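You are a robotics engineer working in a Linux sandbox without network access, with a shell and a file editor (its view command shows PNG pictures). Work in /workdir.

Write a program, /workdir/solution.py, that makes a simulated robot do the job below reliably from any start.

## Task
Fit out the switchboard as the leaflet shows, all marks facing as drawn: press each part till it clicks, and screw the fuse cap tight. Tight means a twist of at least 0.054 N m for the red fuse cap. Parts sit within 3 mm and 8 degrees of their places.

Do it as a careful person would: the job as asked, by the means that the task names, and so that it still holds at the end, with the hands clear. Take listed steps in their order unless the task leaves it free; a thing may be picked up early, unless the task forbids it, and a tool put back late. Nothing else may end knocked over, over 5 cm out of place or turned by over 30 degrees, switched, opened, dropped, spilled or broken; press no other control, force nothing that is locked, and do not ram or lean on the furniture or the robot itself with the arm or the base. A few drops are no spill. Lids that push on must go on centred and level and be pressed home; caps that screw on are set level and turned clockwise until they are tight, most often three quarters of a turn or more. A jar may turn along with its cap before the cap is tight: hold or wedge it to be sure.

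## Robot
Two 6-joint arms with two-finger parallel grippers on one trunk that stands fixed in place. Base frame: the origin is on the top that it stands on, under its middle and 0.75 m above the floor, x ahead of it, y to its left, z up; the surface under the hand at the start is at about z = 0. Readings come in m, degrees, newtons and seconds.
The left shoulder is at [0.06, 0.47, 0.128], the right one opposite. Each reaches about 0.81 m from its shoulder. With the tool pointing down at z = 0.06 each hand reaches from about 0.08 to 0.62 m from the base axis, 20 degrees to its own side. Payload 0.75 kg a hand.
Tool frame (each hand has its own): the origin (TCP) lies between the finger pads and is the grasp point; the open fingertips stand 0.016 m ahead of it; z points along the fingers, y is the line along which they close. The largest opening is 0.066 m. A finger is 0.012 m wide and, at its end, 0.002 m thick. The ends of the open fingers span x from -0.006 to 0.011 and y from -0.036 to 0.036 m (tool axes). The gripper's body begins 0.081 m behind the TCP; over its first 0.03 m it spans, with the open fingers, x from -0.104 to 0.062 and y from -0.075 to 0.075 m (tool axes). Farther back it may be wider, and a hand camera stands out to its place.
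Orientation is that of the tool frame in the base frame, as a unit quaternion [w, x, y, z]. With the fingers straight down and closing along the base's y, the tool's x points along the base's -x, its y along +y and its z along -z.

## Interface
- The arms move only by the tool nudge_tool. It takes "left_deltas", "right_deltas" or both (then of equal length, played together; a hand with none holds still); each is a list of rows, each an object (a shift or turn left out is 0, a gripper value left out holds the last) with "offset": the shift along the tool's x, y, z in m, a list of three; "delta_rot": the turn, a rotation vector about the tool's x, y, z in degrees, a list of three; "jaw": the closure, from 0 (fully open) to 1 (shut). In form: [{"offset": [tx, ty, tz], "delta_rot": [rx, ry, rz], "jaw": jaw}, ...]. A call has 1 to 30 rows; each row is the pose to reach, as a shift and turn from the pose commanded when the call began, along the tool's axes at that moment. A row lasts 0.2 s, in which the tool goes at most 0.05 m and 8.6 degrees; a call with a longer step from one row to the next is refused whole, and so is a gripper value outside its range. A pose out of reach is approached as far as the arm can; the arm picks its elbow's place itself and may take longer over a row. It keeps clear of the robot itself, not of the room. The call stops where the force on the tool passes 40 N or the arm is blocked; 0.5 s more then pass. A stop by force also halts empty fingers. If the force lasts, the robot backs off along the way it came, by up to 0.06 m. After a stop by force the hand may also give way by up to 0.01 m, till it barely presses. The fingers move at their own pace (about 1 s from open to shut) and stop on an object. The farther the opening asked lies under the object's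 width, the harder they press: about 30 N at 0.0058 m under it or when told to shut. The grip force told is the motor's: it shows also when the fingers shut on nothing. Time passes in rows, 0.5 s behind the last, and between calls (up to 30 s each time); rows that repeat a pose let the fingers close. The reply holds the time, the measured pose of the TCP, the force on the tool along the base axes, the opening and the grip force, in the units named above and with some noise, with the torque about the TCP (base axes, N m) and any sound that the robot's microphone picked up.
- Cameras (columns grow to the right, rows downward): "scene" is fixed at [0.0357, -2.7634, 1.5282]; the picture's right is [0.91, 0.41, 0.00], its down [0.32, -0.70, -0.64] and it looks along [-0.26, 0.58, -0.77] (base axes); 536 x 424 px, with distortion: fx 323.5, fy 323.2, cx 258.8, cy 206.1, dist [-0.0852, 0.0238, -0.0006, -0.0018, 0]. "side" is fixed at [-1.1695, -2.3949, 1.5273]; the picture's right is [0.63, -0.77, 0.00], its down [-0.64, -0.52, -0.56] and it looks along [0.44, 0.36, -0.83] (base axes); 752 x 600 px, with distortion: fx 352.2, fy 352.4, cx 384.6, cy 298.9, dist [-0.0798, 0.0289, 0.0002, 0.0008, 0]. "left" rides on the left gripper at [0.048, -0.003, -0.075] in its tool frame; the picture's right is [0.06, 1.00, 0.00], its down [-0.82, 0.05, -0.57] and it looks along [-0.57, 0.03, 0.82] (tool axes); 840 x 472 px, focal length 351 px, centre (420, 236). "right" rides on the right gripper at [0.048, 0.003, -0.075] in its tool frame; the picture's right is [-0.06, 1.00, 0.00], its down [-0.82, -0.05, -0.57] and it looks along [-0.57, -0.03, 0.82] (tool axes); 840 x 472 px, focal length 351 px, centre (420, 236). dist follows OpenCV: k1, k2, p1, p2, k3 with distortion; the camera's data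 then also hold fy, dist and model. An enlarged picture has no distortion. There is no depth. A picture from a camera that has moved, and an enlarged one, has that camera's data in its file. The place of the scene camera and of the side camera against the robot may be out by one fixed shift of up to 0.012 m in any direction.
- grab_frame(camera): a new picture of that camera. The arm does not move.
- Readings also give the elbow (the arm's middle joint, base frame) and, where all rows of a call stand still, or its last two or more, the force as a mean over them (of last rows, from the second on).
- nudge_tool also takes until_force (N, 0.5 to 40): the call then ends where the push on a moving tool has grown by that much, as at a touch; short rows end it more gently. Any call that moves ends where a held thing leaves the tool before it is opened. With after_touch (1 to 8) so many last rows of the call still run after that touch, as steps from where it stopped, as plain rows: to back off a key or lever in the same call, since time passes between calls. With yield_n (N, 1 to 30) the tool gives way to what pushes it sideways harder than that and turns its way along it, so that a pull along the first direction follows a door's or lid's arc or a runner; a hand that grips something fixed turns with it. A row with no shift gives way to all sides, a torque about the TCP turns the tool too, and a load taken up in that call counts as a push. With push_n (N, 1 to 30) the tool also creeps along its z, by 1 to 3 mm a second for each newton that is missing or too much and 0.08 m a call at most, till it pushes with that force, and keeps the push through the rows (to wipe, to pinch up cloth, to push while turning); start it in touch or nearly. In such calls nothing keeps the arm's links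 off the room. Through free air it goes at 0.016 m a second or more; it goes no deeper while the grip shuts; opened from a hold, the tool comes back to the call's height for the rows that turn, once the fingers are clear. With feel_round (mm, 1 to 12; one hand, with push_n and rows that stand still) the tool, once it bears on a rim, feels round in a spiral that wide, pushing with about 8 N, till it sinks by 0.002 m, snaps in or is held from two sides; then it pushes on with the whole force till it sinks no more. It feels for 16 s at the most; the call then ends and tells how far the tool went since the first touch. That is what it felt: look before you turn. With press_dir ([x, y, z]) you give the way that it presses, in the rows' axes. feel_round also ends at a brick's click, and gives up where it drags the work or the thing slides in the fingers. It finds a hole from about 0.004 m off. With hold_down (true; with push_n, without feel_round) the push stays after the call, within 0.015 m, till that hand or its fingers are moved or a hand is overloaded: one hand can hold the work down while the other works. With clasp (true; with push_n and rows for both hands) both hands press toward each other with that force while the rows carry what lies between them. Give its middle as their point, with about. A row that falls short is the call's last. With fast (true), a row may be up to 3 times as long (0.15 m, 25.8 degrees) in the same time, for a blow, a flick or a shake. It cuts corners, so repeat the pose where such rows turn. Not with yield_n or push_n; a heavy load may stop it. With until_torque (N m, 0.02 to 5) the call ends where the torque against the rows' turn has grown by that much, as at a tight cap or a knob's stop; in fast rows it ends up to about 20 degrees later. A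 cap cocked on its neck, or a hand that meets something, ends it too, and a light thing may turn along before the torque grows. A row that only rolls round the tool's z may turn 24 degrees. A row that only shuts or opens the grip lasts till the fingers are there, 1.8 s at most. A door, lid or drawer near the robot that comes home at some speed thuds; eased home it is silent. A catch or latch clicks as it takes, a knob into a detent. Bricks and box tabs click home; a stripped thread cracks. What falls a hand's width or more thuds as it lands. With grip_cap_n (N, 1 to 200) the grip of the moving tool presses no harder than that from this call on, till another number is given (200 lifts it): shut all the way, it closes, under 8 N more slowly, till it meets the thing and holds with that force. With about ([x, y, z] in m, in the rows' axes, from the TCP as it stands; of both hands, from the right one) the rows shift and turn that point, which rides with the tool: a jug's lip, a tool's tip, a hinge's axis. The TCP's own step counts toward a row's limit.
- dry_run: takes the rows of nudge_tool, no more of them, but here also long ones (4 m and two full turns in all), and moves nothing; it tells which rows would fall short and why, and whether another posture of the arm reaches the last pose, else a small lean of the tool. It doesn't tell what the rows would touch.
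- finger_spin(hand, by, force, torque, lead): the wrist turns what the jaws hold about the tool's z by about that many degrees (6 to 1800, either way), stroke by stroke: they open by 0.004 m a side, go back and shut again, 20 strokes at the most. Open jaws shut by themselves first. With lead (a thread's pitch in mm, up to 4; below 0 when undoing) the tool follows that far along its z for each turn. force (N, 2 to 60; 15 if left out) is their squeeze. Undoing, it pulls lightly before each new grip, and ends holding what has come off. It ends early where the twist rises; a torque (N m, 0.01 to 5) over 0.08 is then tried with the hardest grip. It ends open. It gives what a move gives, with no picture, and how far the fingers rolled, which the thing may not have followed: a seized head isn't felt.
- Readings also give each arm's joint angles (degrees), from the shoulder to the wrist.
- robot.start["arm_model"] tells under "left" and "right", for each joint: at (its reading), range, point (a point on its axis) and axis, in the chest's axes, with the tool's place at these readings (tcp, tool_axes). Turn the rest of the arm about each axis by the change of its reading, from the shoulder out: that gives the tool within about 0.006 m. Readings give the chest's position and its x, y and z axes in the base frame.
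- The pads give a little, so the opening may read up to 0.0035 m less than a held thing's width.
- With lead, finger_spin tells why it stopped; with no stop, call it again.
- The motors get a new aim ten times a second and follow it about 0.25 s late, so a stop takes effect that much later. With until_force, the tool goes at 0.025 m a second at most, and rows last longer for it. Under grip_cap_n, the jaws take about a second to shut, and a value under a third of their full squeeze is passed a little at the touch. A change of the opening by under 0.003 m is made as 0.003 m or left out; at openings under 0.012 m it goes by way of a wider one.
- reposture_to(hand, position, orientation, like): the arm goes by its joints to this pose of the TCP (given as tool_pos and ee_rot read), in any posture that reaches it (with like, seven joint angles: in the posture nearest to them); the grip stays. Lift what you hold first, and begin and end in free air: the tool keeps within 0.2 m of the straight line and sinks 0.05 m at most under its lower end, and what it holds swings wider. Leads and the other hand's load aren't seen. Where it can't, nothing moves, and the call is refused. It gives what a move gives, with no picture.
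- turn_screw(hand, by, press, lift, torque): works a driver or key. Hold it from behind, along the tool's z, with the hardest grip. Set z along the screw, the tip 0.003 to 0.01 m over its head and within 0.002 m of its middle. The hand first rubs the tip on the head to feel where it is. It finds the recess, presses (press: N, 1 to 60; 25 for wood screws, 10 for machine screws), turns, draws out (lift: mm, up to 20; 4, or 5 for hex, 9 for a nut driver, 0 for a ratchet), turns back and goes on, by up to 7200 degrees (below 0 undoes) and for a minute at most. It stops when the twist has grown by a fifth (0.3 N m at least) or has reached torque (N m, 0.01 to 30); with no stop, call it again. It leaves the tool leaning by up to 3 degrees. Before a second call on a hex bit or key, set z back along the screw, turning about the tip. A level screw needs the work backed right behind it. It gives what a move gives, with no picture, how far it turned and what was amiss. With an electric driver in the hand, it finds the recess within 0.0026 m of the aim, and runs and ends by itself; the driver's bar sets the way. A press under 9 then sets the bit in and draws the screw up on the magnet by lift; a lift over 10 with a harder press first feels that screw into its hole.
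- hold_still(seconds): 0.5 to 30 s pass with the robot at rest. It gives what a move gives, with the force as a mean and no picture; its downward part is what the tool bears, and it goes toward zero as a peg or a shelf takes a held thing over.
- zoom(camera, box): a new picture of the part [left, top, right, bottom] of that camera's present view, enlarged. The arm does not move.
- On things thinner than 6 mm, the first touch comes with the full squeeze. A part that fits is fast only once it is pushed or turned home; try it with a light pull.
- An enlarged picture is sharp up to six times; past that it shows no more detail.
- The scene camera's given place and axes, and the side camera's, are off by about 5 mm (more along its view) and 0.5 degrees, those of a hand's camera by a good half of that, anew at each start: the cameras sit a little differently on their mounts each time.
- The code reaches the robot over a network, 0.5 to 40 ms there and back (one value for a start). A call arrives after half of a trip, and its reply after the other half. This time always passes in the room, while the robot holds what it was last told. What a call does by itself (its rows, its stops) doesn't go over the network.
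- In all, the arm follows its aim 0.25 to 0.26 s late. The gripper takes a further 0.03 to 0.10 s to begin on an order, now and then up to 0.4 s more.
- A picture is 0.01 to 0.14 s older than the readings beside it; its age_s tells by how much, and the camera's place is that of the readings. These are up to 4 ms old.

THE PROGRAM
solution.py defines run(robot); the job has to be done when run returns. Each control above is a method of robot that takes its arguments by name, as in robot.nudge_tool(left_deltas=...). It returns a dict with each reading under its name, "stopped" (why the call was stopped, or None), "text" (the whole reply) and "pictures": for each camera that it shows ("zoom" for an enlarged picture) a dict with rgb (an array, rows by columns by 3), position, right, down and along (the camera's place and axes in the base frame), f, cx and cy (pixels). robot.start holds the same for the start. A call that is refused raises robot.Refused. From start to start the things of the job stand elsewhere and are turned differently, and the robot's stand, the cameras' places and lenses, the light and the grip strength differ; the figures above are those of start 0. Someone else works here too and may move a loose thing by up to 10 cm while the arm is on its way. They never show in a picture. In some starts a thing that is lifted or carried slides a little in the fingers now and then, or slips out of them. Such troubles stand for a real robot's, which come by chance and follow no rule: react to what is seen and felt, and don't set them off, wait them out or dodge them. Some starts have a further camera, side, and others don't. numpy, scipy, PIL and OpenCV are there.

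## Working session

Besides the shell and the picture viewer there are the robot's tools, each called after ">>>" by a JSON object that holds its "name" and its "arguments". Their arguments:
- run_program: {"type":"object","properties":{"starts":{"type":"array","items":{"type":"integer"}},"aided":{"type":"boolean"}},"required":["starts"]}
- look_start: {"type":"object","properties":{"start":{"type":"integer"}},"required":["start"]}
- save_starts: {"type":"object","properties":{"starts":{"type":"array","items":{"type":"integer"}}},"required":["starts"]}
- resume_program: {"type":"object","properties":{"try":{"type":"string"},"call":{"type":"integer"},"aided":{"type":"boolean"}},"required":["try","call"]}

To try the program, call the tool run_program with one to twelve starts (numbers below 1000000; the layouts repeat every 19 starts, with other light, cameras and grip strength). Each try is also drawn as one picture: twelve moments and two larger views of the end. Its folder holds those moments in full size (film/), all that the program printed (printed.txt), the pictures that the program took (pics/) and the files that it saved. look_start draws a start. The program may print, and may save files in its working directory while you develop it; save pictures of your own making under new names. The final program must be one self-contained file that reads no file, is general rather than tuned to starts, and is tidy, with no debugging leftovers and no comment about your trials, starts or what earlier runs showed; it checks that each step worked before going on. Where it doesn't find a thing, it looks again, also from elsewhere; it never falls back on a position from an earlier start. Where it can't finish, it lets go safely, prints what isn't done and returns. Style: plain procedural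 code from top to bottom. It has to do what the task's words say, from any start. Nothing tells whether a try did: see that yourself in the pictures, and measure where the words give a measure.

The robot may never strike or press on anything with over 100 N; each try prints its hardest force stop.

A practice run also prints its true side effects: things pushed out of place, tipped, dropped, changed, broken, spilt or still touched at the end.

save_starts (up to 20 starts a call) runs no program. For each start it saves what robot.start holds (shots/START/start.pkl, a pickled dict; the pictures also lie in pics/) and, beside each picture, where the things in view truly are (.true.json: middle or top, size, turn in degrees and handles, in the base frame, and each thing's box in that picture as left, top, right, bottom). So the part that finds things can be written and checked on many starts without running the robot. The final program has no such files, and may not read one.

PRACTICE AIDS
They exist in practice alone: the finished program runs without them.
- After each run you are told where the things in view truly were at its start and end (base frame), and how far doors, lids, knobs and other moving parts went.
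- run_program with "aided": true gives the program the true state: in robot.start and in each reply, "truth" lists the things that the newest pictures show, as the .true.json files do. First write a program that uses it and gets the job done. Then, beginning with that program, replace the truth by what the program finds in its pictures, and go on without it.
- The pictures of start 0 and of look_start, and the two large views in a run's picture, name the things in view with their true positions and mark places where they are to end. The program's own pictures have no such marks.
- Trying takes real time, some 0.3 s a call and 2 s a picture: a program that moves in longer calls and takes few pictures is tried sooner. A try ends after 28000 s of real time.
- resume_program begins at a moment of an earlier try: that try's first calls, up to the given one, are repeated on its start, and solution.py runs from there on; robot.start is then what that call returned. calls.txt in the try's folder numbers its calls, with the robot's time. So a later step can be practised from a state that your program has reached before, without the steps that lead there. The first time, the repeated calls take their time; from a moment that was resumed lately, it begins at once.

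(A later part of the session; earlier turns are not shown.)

```bash
cd /workdir && cat src/8*
```

```text
# ---------------------------------------------------------------- taking and setting down

def gap_to(arm, T):
    return difference(tool_pose(arm), T)[:3]


def review(part, view, slack):
    """Measures a loose part anew. Tells how far its outline lies from where it was thought to, or None."""
    seen = view and (locate_cover([view], part) if part.name == "cover" else recognise(view, middle_of(part), 12, part))
    note_seen("review", middle_of(part), view, seen)
    if not convincing(seen, slack + 0.05):
        return None
    steps = difference(seen.pose @ GRIPS[family_of(part)].turns, part.pose)
    vars(part).update(vars(seen))
    return length(steps * [1, 1, 1, 0.4, 0.4, 0.4]).min()


def approach(part, goal, slack):
    """Brings a hand before a part and makes sure that it still lies there. Gives the move, or None.

    From there the camera may see the part too flat or half hidden; then it is measured from above."""
    distance, span = (260, None) if part.name == "cover" else (160, 90)
    trusted = False
    for look in range(6):
        move = plan_move(part, goal)
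        note("plan", part.name, *([move.arm.name, move.width, move.opening, move.final] if move else ["NONE"]))
        if not move:
            job.failures.append(shift(*middle_of(part)))
            return None
        if not travel(move.arm, joints_for(move.arm, part.pose @ move.grasp @ shift(z=-STANDOFF)), OPEN):
            job.failures.append(part.pose @ move.grasp)
            return None
        if trusted:
            return move
        change = review(part, photograph(move.arm, middle_of(part), span), slack)
        if change is not None and length(difference(part.pose, move.origin)) < 3:
            return move
        if change is None and review(part, look_at(middle_of(part), distance, span), slack) is None:
            break
        trusted = change is None or change < 3 + look or look == 4
    search_near(part, slack)
    return None


def pick_up(part, move, slack):
    """Grips a part and lifts it. Where the fingers meet something or miss it, looks over the spot anew."""
    arm, T = move.arm, part.pose @ move.grasp
    move_straight(arm, T @ shift(z=-25), width=move.opening)
    move_straight(arm, T, 50)
    settle(arm, T, 1.0)
    note("at grasp", gap_to(arm, T), arm.force)
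    if length(gap_to(arm, T)) < 4:
        set_jaws(arm, 0)
        note("gripped", arm.width, job.last[arm.name + "_finger_force"])
    if not -4.5 < arm.width - move.width < 3:
        note("   !! grasp failed")
        job.failures.append(T)
        set_jaws(arm, move.opening)
        move_straight(arm, T @ shift(z=-STANDOFF))
        search_near(part, slack)
        return False
    job.supports, part.in_stand = job.supports + support_of(part), False
    arm.held, arm.grip, arm.in_hand = part, arm.width, inverse(tool_pose(arm)) @ part.pose
    arm.in_hand[1, 3] = inverse(move.grasp)[1, 3]
    move_straight(arm, shift(z=STANDOFF) @ tool_pose(arm))
    return True


def fit_held(arm, views):
    """The likeliest seat of the held part in the fingers, how far that is from the last one, and the edges found."""
    shape = KINDS[arm.held.name].shape
    scale = scale_at(views[0], GRIP_POINT[:3, 3])
    reaches = (12, 6, 3) if arm.held.name == "cover" else [r * scale for r in (2, 1, 0.5, 0.3)]
    slips = [(x, 0, 0) for x in (-6, -3, 0, 3, 6)] + [(0, z, 0) for z in (-4, -2, 2, 4, 6, 9)] \
        + [(0, 0, turn) for turn in (-30, -20, -10, 10, 20, 30)]
    fits = []
    for x, z, turn in slips:
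        guess = GRIP_POINT @ shift(x, 0, z) @ rot(Y, turn) @ inverse(GRIP_POINT) @ arm.in_hand
        T = fit(views, shape, guess, reaches, (4, 1.5, 0.3, 2, 10, 3))[0]
        evidence, share = np.mean([edge_evidence(view, shape, T) for view in views], 0)
        slip = abs(difference(T @ inverse(arm.in_hand) @ GRIP_POINT, GRIP_POINT)) @ [1.2, 1.2, 0.5, 0.3, 0.2, 0.3]
        fits.append((evidence - slip, T, slip, share))
    return max(fits, key=lambda f: f[0])[1:]


def measure_held(arm):
    """Fits the part in the fingers; if it seems to have slid, also before another background. Tells if it was found."""
    views, shape = [], KINDS[arm.held.name].shape
    for look in range(2):
        if look:
            move_straight(arm, shift(z=8) @ tool_pose(arm) @ shift(y=14))
        middle = apply(tool_pose(arm) @ arm.in_hand, shape.middle[None])[0]
        views.append(photograph(arm, middle, None if arm.held.name == "cover" else 75))
        views[-1].pose = arm.mount
        T, slip, share = fit_held(arm, views)
        note("in hand", difference(T, arm.in_hand), share, slip, view=views[-1], shape=shape, T=T)
        if share > 0.45 and slip < 3:
            break
    if share > 0.35:
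        arm.in_hand = T
    return share > 0.35


def workable(arm, T):
    return np.isfinite(working_cost(arm, T[None], round(arm.width), obstacles(), [4])[0][0])


def let_go(arm, opening):
    T = tool_pose(arm)
    arm.held.pose, arm.held = T @ arm.in_hand, None
    set_jaws(arm, opening)
    move_straight(arm, T @ shift(z=-STANDOFF))


def set_down(move, place):
    """Lays the held part down at a pose, or as near to it as the part's seat in the fingers allows."""
    arm, part = move.arm, move.arm.held
    there = travel(arm, joints_for(arm, shift(z=30) @ place @ move.grasp))
    if not holds(arm):
        return
    measure_held(arm)
    T = place @ inverse(arm.in_hand)
    if not there or not workable(arm, T):
        corners = apply(tool_pose(arm) @ arm.in_hand, KINDS[part.name].shape.corners)
        T = shift(z=-distance_to(obstacles(), corners, far=150.0)) @ tool_pose(arm)
    move_straight(arm, T, 50)
    settle(arm, T, 1.2)
    note("set down", gap_to(arm, T), arm.force, arm.width)
    if holds(arm):
        let_go(arm, move.width + PLAY)


def look_for_dropped(arm, slack):
    """Where a part has slipped out of the fingers, looks for it under the hand."""
    part = arm.held
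    if part:
        note("   !! dropped", part.name, tool_pose(arm)[:3, 3])
        arm.held, part.pose = None, tool_pose(arm) @ arm.in_hand
        move_straight(arm, shift(z=30) @ tool_pose(arm))
        search_near(part, slack)


# ---------------------------------------------------------------- fitting parts

def locate_case(arm):
    """Follows the case, which has some play between its cleats."""
    view = photograph(arm)
    v, u, _ = render(view, KINDS[arm.held.name].shape, tool_pose(arm) @ arm.in_hand)
    view.free[v, u] = 0
    view.free = cv2.erode(view.free, np.ones((7, 7)))
    T, share, _ = max((fit([view], job.built, job.case, reaches, (3, 3, 0.3, 0.1, 0.1, 1))
                       for reaches in ((6, 3, 2), (24, 12, 6, 3, 2))), key=lambda f: f[1])
    note("case", difference(T, CASE), share, view=view, shape=job.built, T=T)
    if share > 0.3:
        job.case = shift(*T[:2, 3], CASE_TOP) @ rot(Z, difference(T, CASE)[5])
        for part in job.parts:
            if part.seat is not None:
                part.pose = job.case @ part.seat


def press(arm, force, seconds, **options):
    """Pushes straight down. A firm push is aimed the way the soft joints give, so that it doesn't drift sideways."""
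    T, way = tool_pose(arm), -UP
    if force > 10:
        rates = tool_pose(arm, arm.q + np.eye(6) / 10)[:, :3, 3] - T[:3, 3]
        way = unit(rates.T @ (GIVE * (rates @ way)))
        way = unit(np.r_[way[:2] * min(1, 0.4 / length(way[:2])), -0.92])
    stay(arm, round(5 * seconds), push_n=force, press_dir=(way @ T[:3, :3]).tolist(), **options)


def lower_in(move, high, low, aim, blocked):
    """Lines the held part up over its seat and lowers it, feeling for the way where it lands on a rim.

    The numbers are heights over the seat: to measure at, to line up at, to aim at, and that of the rim.
    Gives the pose of the tool with the part seated, or None."""
    arm, clicks = move.arm, job.clicks
    for attempt in range(4):
        if not travel(arm, joints_for(arm, shift(z=high) @ job.case @ move.seat @ inverse(arm.in_hand))) \
                or not measure_held(arm):
            return None
        locate_case(arm)
        T = job.case @ move.seat @ inverse(arm.in_hand)
        if not workable(arm, shift(z=low) @ T):
            return None
        move_straight(arm, shift(z=low) @ T, 45)
        settle(arm, shift(z=low) @ T, 0.6)
        note("hover", gap_to(arm, shift(z=low) @ T), arm.force, arm.q)
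        if holds(arm) and length(gap_to(arm, shift(z=low) @ T)) < 3:
            move_straight(arm, shift(z=aim) @ T, 25)
            note("down", gap_to(arm, T), arm.force)
            if holds(arm) and gap_to(arm, T)[2] > blocked:
                press(arm, 8, 1, feel_round=3)
                note("   !! felt", gap_to(arm, T), arm.force)
        if not holds(arm):
            return None
        if gap_to(arm, T)[2] < blocked or job.clicks > clicks:
            return T
        move_straight(arm, shift(z=high) @ T)
    return None


def mark_fitted(part, seat):
    part.seat, part.pose = seat, job.case @ seat
    job.built = make_shape(job.built.solids + [prism(s.outline, s.z0, s.z1, s.paint, seat @ s.pose, s.fillet, s.smooth)
                                               for s in KINDS[part.name].shape.solids if s.level > 0], 4)
    return True


def press_with_tips(move, part, top, spread):
    """Presses a part that was let go home with the ends of the fingers. Tells whether it sits."""
    arm, clicks, height = move.arm, job.clicks, np.inf
    tips = move.grasp.copy()
    tips[:3, 3] = top * UP
    T = job.case @ move.seat @ tips @ shift(-3, 0, -16.5)
    for attempt in range(3):
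        if not travel(arm, joints_for(arm, shift(z=22) @ T), spread):
            break
        settle(arm, shift(z=22) @ T, 1.0)
        move_straight(arm, shift(z=3) @ T, 25)
        note("tips", gap_to(arm, T), arm.force)
        if gap_to(arm, T)[2] > 7.5:
            press(arm, 6, 1, feel_round=2)
        if gap_to(arm, T)[2] < 7.5:
            press(arm, 28, 3)
        height = gap_to(arm, T)[2]
        note("pressed", gap_to(arm, T), arm.force, job.clicks - clicks)
        move_straight(arm, shift(z=35) @ T)
        if job.clicks > clicks:
            return mark_fitted(part, move.seat)
    return abs(height) < 2.5 and mark_fitted(part, move.seat)


def fit_module(move):
    """Sets a module in and presses it till it clicks: in the grip first, then with the ends of the fingers."""
    arm, part, clicks = move.arm, move.arm.held, job.clicks
    T = lower_in(move, 42, 21.5, 6, 14)
    if T is None:
        return False
    for force in (19, 27):
        if job.clicks <= clicks:
            press(arm, force, 2.4)
            note("pushed", force, gap_to(arm, T), arm.force, job.clicks - clicks)
    let_go(arm, move.width + 8)
    return mark_fitted(part, move.seat) if job.clicks > clicks else press_with_tips(move, part, 12, 39)


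def fit_knob(move):
    """A firm push would turn the knob in the grip: it is let go on its shaft, and pressed if it points right."""
    arm, part, clicks = move.arm, move.arm.held, job.clicks
    if lower_in(move, 32, 12, 0, 5) is None:
        return False
    let_go(arm, move.width + 8)
    if job.clicks > clicks:
        return mark_fitted(part, move.seat)
    seat = job.case @ move.seat
    view = photograph(arm, seat[:3, 3] + 10 * UP, 70)
    seen, share, _ = max((fit([view], KINDS["knob"].shape, seat @ shift(z=z) @ rot(Z, turn), (12, 6, 3),
                              (0.5, 0.5, 3, 3, 3, 10)) for z in (1, 5) for turn in (-10, 0, 10)), key=lambda f: f[1])
    note("knob set", difference(seen, seat), share, view=view, shape=KINDS["knob"].shape, T=seen)
    if share > 0.5 and abs(difference(seen, seat)[5]) > 4.5:
        part.pose = seen
        return False
    return press_with_tips(move, part, 16, 14)


def shove_cover(side):
    """Pushes one end of the cover up to the modules with the fingertips; if its other end rides on them, it drops."""
    arm = job.arms[side < 0]
    T = job.case @ shift(0, 115 * side, 2.5) @ rot(Z, 90 * side) @ DOWN @ shift(-9.3, 0, -16.5)
    if travel(arm, joints_for(arm, T @ shift(-28, 0, -35)), 10):
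        move_straight(arm, T @ shift(x=-28))
        settle(arm, T @ shift(x=-28), 1.0)
        move_straight(arm, T, 25)
        note("   !! shoved", side, gap_to(arm, T), arm.force)
        move_straight(arm, T @ shift(-12, 0, -40))


def seat_cover(move, part):
    """Presses home the cover that lies round the modules; if one end rides on them, it is shoved off first."""
    move.seat = shift(z=-COVER_DROP) @ move.seat
    if press_with_tips(move, part, 8, 8):
        return True
    shove_cover(-1)
    shove_cover(1)
    return press_with_tips(move, part, 8, 8)


def fit_cover(move):
    """The fingers have no room down between the modules, so the cover drops its last bit."""
    part = move.arm.held
    if lower_in(move, 18, 6.5, -2, 0.5) is None:
        return False
    let_go(move.arm, move.width + 6)
    return seat_cover(move, part)


def has_sunk_in(part):
    """Whether a part is the cover and has got in between the modules, where it can't be gripped."""
    steps = difference(part.pose @ GRIPS["cover"].turns, job.case)
    return part.name == "cover" and (abs(steps) < [4, 25, 11, 8, 8, 4]).all(1).any()


def pressing_move(seat):
    """The hand, and the turn of it, that press on the middle of the case most easily."""
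    moves = [Record(arm=arm, grasp=rot(Z, turn) @ DOWN, seat=seat) for arm in job.arms for turn in (-90, 90)]
    return min(moves, key=lambda move: strain(move.arm, job.case @ seat @ move.grasp))


def fit_link(move):
    """Only the bore lets the link sink to its full depth."""
    arm, part = move.arm, move.arm.held
    T = lower_in(move, 36, 19, 1, 5.5)
    if T is None:
        return False
    press(arm, 5, 2)
    note("pushed", gap_to(arm, T), arm.force)
    if not holds(arm) or gap_to(arm, T)[2] > 3:
        move_straight(arm, shift(z=36) @ T)
        return False
    let_go(arm, move.width + 8)
    return mark_fitted(part, move.seat)


def fit_cap(move):
    """Sets the cap on its neck and turns it, stroke by stroke, till it withstands a twist well over that asked."""
    arm, part = move.arm, move.arm.held
    T = lower_in(move, 38, 23, -1, 2.5)
    if T is None:
        return False
    press(arm, 5, 1.6)
    note("pushed", gap_to(arm, T), arm.force)
    start, roll = tool_pose(arm), arm.q[5]
    axis = shift(*(start @ arm.in_hand)[:2, 3])

    def rolling(end):
        return joints_for(arm, axis @ rot(Z, roll - np.linspace(arm.q[5], end, 30)) @ inverse(axis) @ start)

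    for stroke in range(8):
        if arm.q[5] > 120:
            path = rolling(-150)
            set_jaws(arm, 32)
            follow(arm, path)
            settle(arm, tool_pose(arm, path[-1]))
            set_jaws(arm, 0)
        follow(arm, rolling(145), until_torque=0.15)
        note("turned", arm.q[5], job.stop[:20], arm.moment * 100, arm.force, arm.width, tool_pose(arm)[2, 3])
        if "torque" in job.stop or arm.moment[2] > 0.15:
            follow(arm, rolling(arm.q[5] + 20))
            note("twist", arm.q[5], arm.moment * 100, arm.force, arm.width)
            if arm.moment[2] > 0.13 and holds(arm):
                let_go(arm, 32)
                return mark_fitted(part, shift(z=-2.5) @ move.seat)
        if not holds(arm):
            break
    move_straight(arm, shift(z=38) @ T)
    return False


# ---------------------------------------------------------------- the job

COVER_DROP = 10.0
FITTINGS = {"narrow": fit_module, "wide": fit_module, "cover": fit_cover, "link": fit_link, "cap": fit_cap,
            "knob": fit_knob}
FAR_ROW = ["white switch"] * 6 + ["regulator"]
NEAR_ROW = ["lamp", "fuse holder", "blank", "bell push", "charging port", "red switch", "outlet"]
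STEPS = [(name, shift(ROW_X, y)) for name, y in zip(FAR_ROW, SLOT_Y)] \
    + [(name, shift(-ROW_X, y)) for name, y in zip(NEAR_ROW, SLOT_Y)] \
    + [("cover", shift(z=COVER_DROP)), ("fuse link", shift(-ROW_X, SLOT_Y[1], 19)),
       ("fuse cap", shift(-ROW_X, SLOT_Y[1], 15)), ("knob", shift(ROW_X, SLOT_Y[6], 12))]


def take_stock():
    """Searches the bench, at least twice over, until there is a part for every step."""
    wanted = [KINDS[name].family for name, _ in STEPS]
    for sweep in range(4):
        search_bench(0.07 * sweep)
        found = [family_of(part) for part in job.parts]
        checkpoint("sweep %d: %d parts" % (sweep, len(found)))
        if sweep and all(found.count(family) >= wanted.count(family) for family in wanted):
            return


def candidates(name):
    """The loose parts that get a name when all are shared out among the steps that remain."""
    names = [other for other, _ in job.steps if KINDS[other].family == KINDS[name].family]
    parts = [part for part in loose_parts() if name in part.doubts]
    doubts = np.reshape([part.doubts[other] for part in parts for other in names], (-1, len(names)))
    return [parts[i] for i, k in zip(*linear_sum_assignment(doubts)) if names[k] == name]


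def choose(name):
    """The loose part that is likeliest to be the named one and easiest to take, or None."""
    def cost(part):
        failures = sum(length(T[:3, 3] - middle_of(part)) < 25 for T in job.failures)
        on_case = middle_of(part)[2] > CASE_TOP - 8
        return part.doubts[name] + 10 * failures - 100 * on_case \
            + 0.01 * angle_between(part.pose[:3, 2], UP) - 0.001 * part.pose[1, 3]

    return min(candidates(name), key=cost, default=None)


def could_be(part, name, slack):
    return part is not None and part.doubts[name] < 40 + 600 * slack


def find(name, slack):
    """Chooses a part, searching the bench anew while none looks like the named one."""
    for sweep in range(3):
        if could_be(choose(name), name, slack):
            break
        if sweep:
            forget(loose_parts())
        note("   !! searching bench for", name)
        search_bench(slack + 0.07 * (sweep + 1))
        if not choose(name) and name != "cover":
            search_case(name, (job.case @ job.steps[0][1])[:3, 3], slack + 0.07 * sweep)
    return choose(name) if could_be(choose(name), name, slack + 0.1) else None


def make_room(part, slack):
    """Sets aside the nearest neighbour of a part that can't be reached."""
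    for other in parts_near(middle_of(part), 80)[1:]:
        move = other.name not in ("cover", "fuse link") and approach(other, rest_poses(other)[0], slack)
        if move and pick_up(other, move, slack):
            set_down(move, move.target)
            look_for_dropped(move.arm, slack)
            return
    search_near(part, slack)


def install(name, seat):
    """Finds a part, turns it over as need be, and fits it. Tells whether it sits."""
    checkpoint("==== " + name)
    for attempt in range(20):
        slack = 0.01 * attempt
        part = find(name, slack)
        if not part:
            return False
        if has_sunk_in(part):
            if seat_cover(pressing_move(seat), part):
                return True
            search_near(part, slack)
            continue
        move = approach(part, job.case @ seat, slack)
        if not move:
            if choose(name) is part and not plan_move(part, job.case @ seat):
                make_room(part, slack)
            continue
        if all(other is not part for other in candidates(name)) or not could_be(part, name, slack):
            continue
        if not pick_up(part, move, slack):
            continue
        move.seat = inverse(job.case) @ move.target
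        if move.final and holds(move.arm) and FITTINGS[family_of(part)](move):
            return True
        if holds(move.arm):
            job.failures += [move.origin @ move.grasp] * bool(move.final)
            set_down(move, move.origin if move.final else move.target)
        look_for_dropped(move.arm, slack)
    return False


def run(robot):
    job.robot, job.steps, job.case, job.built = robot, list(STEPS), CASE, CASE_SHAPE
    job.parts, job.failures, job.clicks, job.searches = [], [], 0, 0
    job.arms = [make_arm("left", 1), make_arm("right", -1)]
    job.supports = [box((-230, 230), (-600, 420), (0, 36))]  # stands in for the parts until they are found
    if all(calibrate(arm) for arm in job.arms):
        job.supports = []
        take_stock()
        while job.steps and install(*job.steps[0]):
            del job.steps[0]
    for arm in job.arms:
        travel(arm, HOME, OPEN)
    left = ", ".join(name for name, _ in job.steps)
    print("Not done: " + left if left else "All parts are fitted and the fuse cap is tight.")
```

```bash
cd /workdir && cat src/7* && cat dev/x11.py && cat dev/k7.py && cat dev/lab.py
```

```text
# ---------------------------------------------------------------- choosing grasps

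def fan(contact, closing, leans, width, cost=0.0):
    """Grasps that close along the y axis of a frame and lean about it; lean 0 comes from its top."""
    return [(shift(*contact) @ closing @ rot(Y, lean) @ DOWN @ inverse(GRIP_POINT), width, cost, abs(lean))
            for lean in leans]


def make_grip(fans, turns, rests):
    """The grasps of a family, the turns that leave its outline the same, and the ways to set it down."""
    poses, widths, costs, leans = map(np.array, zip(*sum(fans, [])))
    return Record(poses=poses, widths=widths, costs=costs, leans=leans, turns=np.array(turns), rests=np.array(rests))


ENDS, SIDES, FACES = rot(Z, 90), np.eye(4), rot(X, 90)
ALL_ROUND = range(-180, 180, 6)
FROM_BELOW = [lean for lean in ALL_ROUND if abs(lean) >= 114]
GRIPS = {
    "narrow": make_grip([fan((0, 0, 6.5), ENDS, ALL_ROUND, 45), fan((0, 0, -11.5), ENDS, FROM_BELOW, 36, 1),
                         fan((0, 0, 6.5), SIDES, range(-36, 37, 12), NARROW, 4),
                         fan((12, 0, 6), SIDES, range(42, 139, 12), NARROW, 4),
                         fan((-12, 0, 6), SIDES, range(-138, -41, 12), NARROW, 4),
                         fan((0, 0, -9), SIDES, range(-180, -140, 12), 19, 4),
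                         fan((0, 0, -2), FACES, range(-180, 180, 15), 33, 8)],
                        rot(Z, [0, 180]), rot(X, [0, 84, -84, 180])),
    "wide": make_grip([fan((0, 0, 6.5), ENDS, ALL_ROUND, 45), fan((0, 0, -11.5), ENDS, FROM_BELOW, 39, 1)],
                      rot(Z, [0, 90, 180, 270]), rot(X, [0, 84, -84])),
    "knob": make_grip([fan((0, 0, 8), SIDES, ALL_ROUND, 28), fan((9, 0, 8), FACES, range(60, 121, 15), 16, 8)],
                      ANY_TURN, rot(Y, [0, 90, -90])),
    "cap": make_grip([fan((0, 0, 13), SIDES, ALL_ROUND, 20), fan((0, 0, 12), FACES, range(60, 121, 15), 24, 6)],
                     ANY_TURN, rot(Y, [0, 90, -90])),
    "link": make_grip([fan((0, 0, 10), SIDES, range(-96, 97, 6), 6)],
                      [*ANY_TURN, *ANY_TURN @ rot(X, 180)], rot(Y, [90, -90])),
    "cover": make_grip([fan((0, 0, 8.5), ENDS, range(-12, 13, 6), 32)], rot(Z, [0, 180]), [np.eye(4)])}
STANDOFF, PLAY = 45.0, 14.0


def strain(arm, T):
    """What it costs to work at tool poses: their slant and an awkward posture; infinite out of reach."""
    q, behind, above = (joints_for(arm, P) for P in (T, T @ shift(z=-STANDOFF), shift(z=STANDOFF + 8) @ T))
    slant = angle_between(T[..., :3, 2], -UP)
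    cost = (slant / 30) ** 2 + (np.maximum(slant - 48, 0) / 5) ** 2 + (np.maximum(52 - q[..., 2], 0) / 8) ** 2 \
        + (np.maximum(q[..., 2] - 131, 0) / 3) ** 2 + (np.maximum(35 - q[..., 4], 0) / 10) ** 2 \
        + (q[..., 3] / 90) ** 2 + (q[..., 5] / 170) ** 4
    return np.where(in_range(q) & in_range(behind) & in_range(above) & (slant < 64), cost, np.inf)


def crowding(room):
    return np.where(room > -3, np.maximum(3.0 - room, 0) ** 3 / 2, np.inf)


def working_cost(arm, T, widths, things, plays=(PLAY, PLAY / 2)):
    """The strain at tool poses and the cost of coming close to things there; also how wide to open."""
    cost = strain(arm, T)
    widths = np.broadcast_to(widths, cost.shape)
    opening = widths.astype(float)
    for width in np.unique(widths[np.isfinite(cost)]):
        chosen = np.isfinite(cost) & (widths == width)
        q = joints_for(arm, T[chosen][:, None] @ shift(z=[0, -15, -STANDOFF]))
        costs = [crowding(clearance(arm, q, width + play, things, 4).min(-1)) + 5 * i for i, play in enumerate(plays)]
        cost[chosen] += np.min(costs, 0)
        opening[chosen] += np.array(plays)[np.argmin(costs, 0)]
    return cost, opening


def rest_poses(part):
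    """Poses in which a part can be set down on free, level ground within easy reach."""
    shape, rests = KINDS[part.name].shape, GRIPS[family_of(part)].rests
    spots = np.c_[np.transpose(grid(np.arange(-230, 121, 15.0), np.arange(-400, 401, 15.0))), np.zeros(24 * 54)]
    spots[:, 2] = ground_at(spots)
    level = np.ptp(ground_at(spots[:, None] + 30 * rot(Z, np.arange(0, 360, 45))[:, :3, 0]), axis=1) == 0
    things = [b for b in obstacles(but=part) if b is not TABLE and b is not BOARD]
    room = distance_to(things, spots[:, None] + 15 * UP, far=75)
    chosen = []
    for side in (-1, -1, 0, 0, 1, 1):
        ideal = job.arms[0].base[:3, 3] + [185 + 45 * abs(side), 210 * side, 0]
        cost = length(spots - ideal) + 4 * (75 - room) + 1e4 * (~level | (room < 40) | (spots[:, 2] > BOARD_TOP))
        chosen.append(spots[(cost + sum(1e3 * (length(spots - c) < 50) for c in chosen)).argmin()])
    lying = [shift(z=-apply(T, shape.corners)[:, 2].min()) @ T for T in rests @ shift(*-shape.middle)]
    return np.array([shift(*spot) @ rot(Z, yaw) @ T for spot in chosen for yaw in range(0, 360, 20) for T in lying])


def shunning(T):
    """What it costs to repeat a grasp that has failed."""
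    return sum(15.0 * ((length(T[..., :3, 3] - failed[:3, 3]) < 15) & (T[..., :3, 2] @ failed[:3, 2] > 0.97)
                       & (abs(T[..., :3, 1] @ failed[:3, 1]) > 0.9)) for failed in job.failures)


def plan_move(part, goal):
    """The grasp to take a part with, and its next pose: the goal, or a rest from which a better grasp is had."""
    grip, things = GRIPS[family_of(part)], obstacles(but=part)
    grasps, rests, marked = grip.turns[:, None] @ grip.poses, rest_poses(part), KINDS[part.name].marked
    upright = (grip.leans <= (54 if part.name == "fuse link" else 12)) & (grip.costs == 0)
    picking, opening = np.stack([working_cost(arm, part.pose @ grasps, grip.widths, things) for arm in job.arms], 1)
    picking += grip.costs + shunning(part.pose @ grasps)
    fitting = np.full(picking.shape, np.inf)
    seated = goal @ grasps[:, upright]
    fitting[..., upright] = (grip.leans[upright] / 8) ** 2 + 2 * np.array([
        np.maximum(working_cost(arm, seated, grip.widths[upright], things, [4])[0], strain(arm, shift(z=28) @ seated))
        for arm in job.arms])
    at_rest = rests[:, None] @ grip.poses
    resting = np.array([strain(arm, at_rest) for arm in job.arms]) + ground_cost(at_rest, rests, grip) + grip.costs
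    finish, checked = fitting.min(1), set()
    direct = np.broadcast_to(fitting if marked else finish[:, None], fitting.shape)
    while True:
        holding = finish
        for step in range(3):
            onward = (resting + holding[:, None]).min((0, 2)) + 12
            holding = np.minimum(finish, (resting + onward[:, None]).min(1))
        relaying = resting + onward[:, None]
        total = picking + np.minimum(direct, relaying.min(1)[:, None])
        a, t, g = np.unravel_index(total.argmin(), total.shape)
        if not np.isfinite(total[a, t, g]):
            return None
        move = Record(arm=job.arms[a], grasp=grasps[t, g], width=grip.widths[g], opening=opening[a, t, g],
                      origin=part.pose, final=direct[a, t, g] <= relaying[a, :, g].min())
        if move.final:
            move.target = goal if marked else goal @ grip.turns[fitting[a, :, g].argmin()] @ inverse(grip.turns[t])
            return move
        move.target, stops = rests[relaying[a, :, g].argmin()] @ inverse(grip.turns[t]), []
        while not stops or len(stops) < 8 and holding[a, g] < finish[a, g]:
            p = relaying[a, :, g].argmin()
            stops.append((a, p))
            a, g = np.unravel_index((resting[:, p] + holding).argmin(), holding.shape)
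            stops.append((a, p))
        if checked.issuperset(stops):
            return move
        for a, p in set(stops) - checked:
            resting[a, p] = working_cost(job.arms[a], at_rest[p], grip.widths, things)[0] + grip.costs
        checked.update(stops)


def ground_cost(T, rests, grip):
    """What it costs to come close to the ground with each grasp at each rest."""
    count = len(grip.rests)
    hands = np.array([hand_points(min(width + PLAY, OPEN)) for width in grip.widths])
    height = (apply(T[:count], hands[..., :3])[..., 2] - hands[..., 3]).min(-1) - ground_at(rests[:1, :3, 3])
    return np.tile(crowding(height), (len(rests) // count, 1))


# stress test: drops link, cap and knob (resume at the cover's checkpoint)
STATE = '/workdir/runs/024_start120/state_702.pkl'
DROPS = {n: [(0, 0, 0), (-15, 45, 12), None] for n in ('fuse link', 'fuse cap', 'knob')}
_lower_in = lower_in
def lower_in(move, high, low, aim, blocked):
    arm = move.arm
    if not DROPS.get(arm.held.name): return _lower_in(move, high, low, aim, blocked)
    d = DROPS[arm.held.name].pop(0)
    if d: travel(arm, joints_for(arm, shift(d[0], d[1], d[2] + high) @ job.case @ move.seat @ inverse(arm.in_hand)))
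    note('   !! INJECT drop', arm.held.name, (tool_pose(arm) @ arm.in_hand)[:3, 3]); checkpoint('drop')
    set_jaws(arm, arm.width + 8); arm.grip = 200
    return None
def _run(robot):
    restore(robot, STATE); job.calls = 702
    while job.steps:
        if not install(*job.steps[0]): note('   !! GAVE UP', job.steps[0][0]); print('gave up', job.steps[0][0])
        del job.steps[0]
    print(DROPS)
exec(open('/workdir/dev/lab.py').read())
load('024_start120'); L=pickle.load(open('/workdir/runs/025_start120/log.pkl','rb'))
vars(job).update(pickle.load(open('/workdir/runs/024_start120/state_702.pkl','rb')))
if len(sys.argv)>1: PAINTS['gold']=eval(sys.argv[1])
for spec,known in (('75',(30.5,137.6,52)),('98',(16,55,69.6)),('226',(2.8,12.6,67.9)),('229',(2.8,12.6,67.9)),('232',(2.8,12.6,67.9)),('235',None),('147-158',None),('248-257',None),('1',None),('24',None)):
    a,b=map(int,(spec.split('-')*2)[:2]); V=[view_of(L,i) for i in range(a,b+1) if L[i][0]=='view' and L[i][2]['f']<360]
    c=locate_cover(V,known and Record(pose=shift(*known)@rot(X,-20*(spec=='75'))))
    print(spec,len(V),c and (c.pose[:3,3],round(c.share,2),round(c.evidence)))
print('bare case with modules:')
for run in ('024_start120','024_start124','024_start125','024_start131'):
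    L=load(run); lines=open(f'/workdir/runs/{run}/notes.txt').read().split('\n')
    k=[n for n,l in enumerate(lines) if '==== cover' in l][0]; idx=[int(l.split('#')[1]) for l in lines[k-22:k+14] if ' case [' in l]+([921,924] if '124' in run else [])
    for i in idx:
        state_at(run,i,L); v=view_of(L,i); s=patch(v,point_at(v,v.centre,30),280,0.3); shape=KINDS['cover'].shape
        print(run,i,[round(evidence_for(v,s,shape,fit([v],shape,shift(z=z))[0])) for z in (48,56,62)])
import os, glob, pickle, time, sys
for f in sorted(glob.glob('/workdir/src/[1-8]*.py')): exec(compile(open(f).read(), f, 'exec'))
np.set_printoptions(precision=2, suppress=True, linewidth=200)
note = note_seen = checkpoint = log_reply = lambda *a, **k: None
job.failures, job.case, job.searches, job.built, job.steps = [], CASE, 0, CASE_SHAPE, list(STEPS)
BAL = {}
def fake_arm(s, cal=None):
    arm = Record(name=s['name'], side=1 if s['name'] == 'left' else -1, q=s['q'], width=s['width'], nominal_mount=s['nominal'], held=None, command=None, balance=BAL.get(s['name'], np.ones(3)), sights=[], focal=351.4, centre=np.array([419.5, 235.5]), size=np.array([840, 472]))
    arm.shoulder = np.array([60, 470 * arm.side, 128.0]); set_calibration(arm, s['cal'] if cal is None else cal); return arm
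def load(run):
    L = pickle.load(open(glob.glob(f'/workdir/runs/{run}/log.pkl')[0], 'rb'))
    cal = {e[1]['name']: e[1] for e in L if e[0] == 'view'}
    job.arms = [fake_arm(cal[n]) for n in ('left', 'right') if n in cal]; job.parts = []; job.supports = []
    BAL.clear(); bal = {}
    for a in job.arms:
        G = []
        for i in [i for i, e in enumerate(L[:120]) if e[0] == 'view' and e[1]['name'] == a.name][:9]:
            v = view_of(L, i, True); uv = pixels_of(v, apply(CASE, CASE_STRIP)); G += list(sample(v.image, uv)[is_free(v, uv)])
        g = CASE_GREY / np.median(G, 0); bal[a.name] = g / g.mean()
    if not os.environ.get('NOBAL'): BAL.update(bal)
    return L
def view_of(L, i, final=False):
    e = L[i]; p = dict(e[2]); p['rgb'] = cv2.imdecode(p['rgb'], 1)[:, :, ::-1].copy()
    arm = fake_arm(e[1], [a for a in job.arms if a.name == e[1]['name']][0].calibration if final else None)
    v = make_view(arm, p); v.rgb = p['rgb']; v.tag = e[3]; v.arm = arm; v.index = i; return v
def views(L, pick=lambda tag: True):
    return [view_of(L, i) for i, e in enumerate(L) if e[0] == 'view' and pick(e[3])]
def bgr(v): return v.rgb[:, :, ::-1].copy()
def draw(v, shape, T, img=None, col=(0, 255, 0), r=12):
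    img = bgr(v) if img is None else img
    for x, y in edge_pixels(v, shape, T)[1]:
        if abs(x) < 5000 and abs(y) < 5000: cv2.circle(img, (int(x * 16), int(y * 16)), r, col, -1, cv2.LINE_AA, 4)
    return img
def crop(v, img, point, span, size=256):
    u = pixels_of(v, point[None])[0]; d = apply(inverse(v.pose), point[None])[0, 2]; k = size / (span * v.focal / d)
    return cv2.warpAffine(img, np.array([[-k, 0, size / 2 + k * u[0]], [0, -k, size / 2 + k * u[1]]]), (size, size), flags=cv2.INTER_CUBIC)
def label(img, s):
    img = np.ascontiguousarray(img)
    for k, line in enumerate(str(s).split('\n')): cv2.putText(img, line, (3, 13 + 14 * k), 0, 0.45, (0, 0, 0), 3); cv2.putText(img, line, (3, 13 + 14 * k), 0, 0.45, (0, 255, 255), 1)
    return img
def mosaic(ims, cols, scale=1.0, out='/workdir/v/a.jpg'):
    ims = [cv2.resize(i, None, fx=scale, fy=scale, interpolation=cv2.INTER_AREA) for i in ims]
    while len(ims) % cols: ims.append(ims[0] * 0)
    cv2.imwrite(out, np.vstack([np.hstack(ims[i:i + cols]) for i in range(0, len(ims), cols)]), [1, 90])
def ortho(v, z, x=(-330, 300), y=(-650, 520), res=1.0):
    gx, gy = np.meshgrid(np.arange(x[1], x[0], -res), np.arange(y[1], y[0], -res), indexing='ij')
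    P = np.stack([gx, gy, gx * 0 + z], -1); uv = pixels_of(v, P)
    return sample(v.image, uv), is_free(v, uv), unit(v.pose[:3, 3] - P)[..., 2]
DATA = ['011_start%d' % s for s in (19, 22, 23, 27, 28, 29, 31, 32, 33, 35, 36)]
NAME={'white switch':'white switch','red switch':'red switch','orange pilot lamp':'lamp','green bell push':'bell push','grey blank':'blank','blue charging port':'charging port','black fuse holder':'fuse holder','three-pin outlet':'outlet','fan regulator':'regulator','blue regulator knob':'knob','red fuse cap':'fuse cap','ceramic fuse link':'fuse link','gold cover frame':'cover'}
def state_at(run, index, L):
    """restores the job's state from the last checkpoint before a picture"""
    n = sum(e[0] in ('act', 'view') for e in L[:index + 1])
    calls = sorted(int(f.split('_')[-1][:-4]) for f in glob.glob(f'/workdir/runs/{run}/state_*.pkl'))
    vars(job).update(pickle.load(open(f'/workdir/runs/{run}/state_{max(c for c in calls if c <= n)}.pkl', 'rb'))); job.built = CASE_SHAPE
    for p in job.parts:
        if p.seat is not None: mark_fitted(p, p.seat)
```

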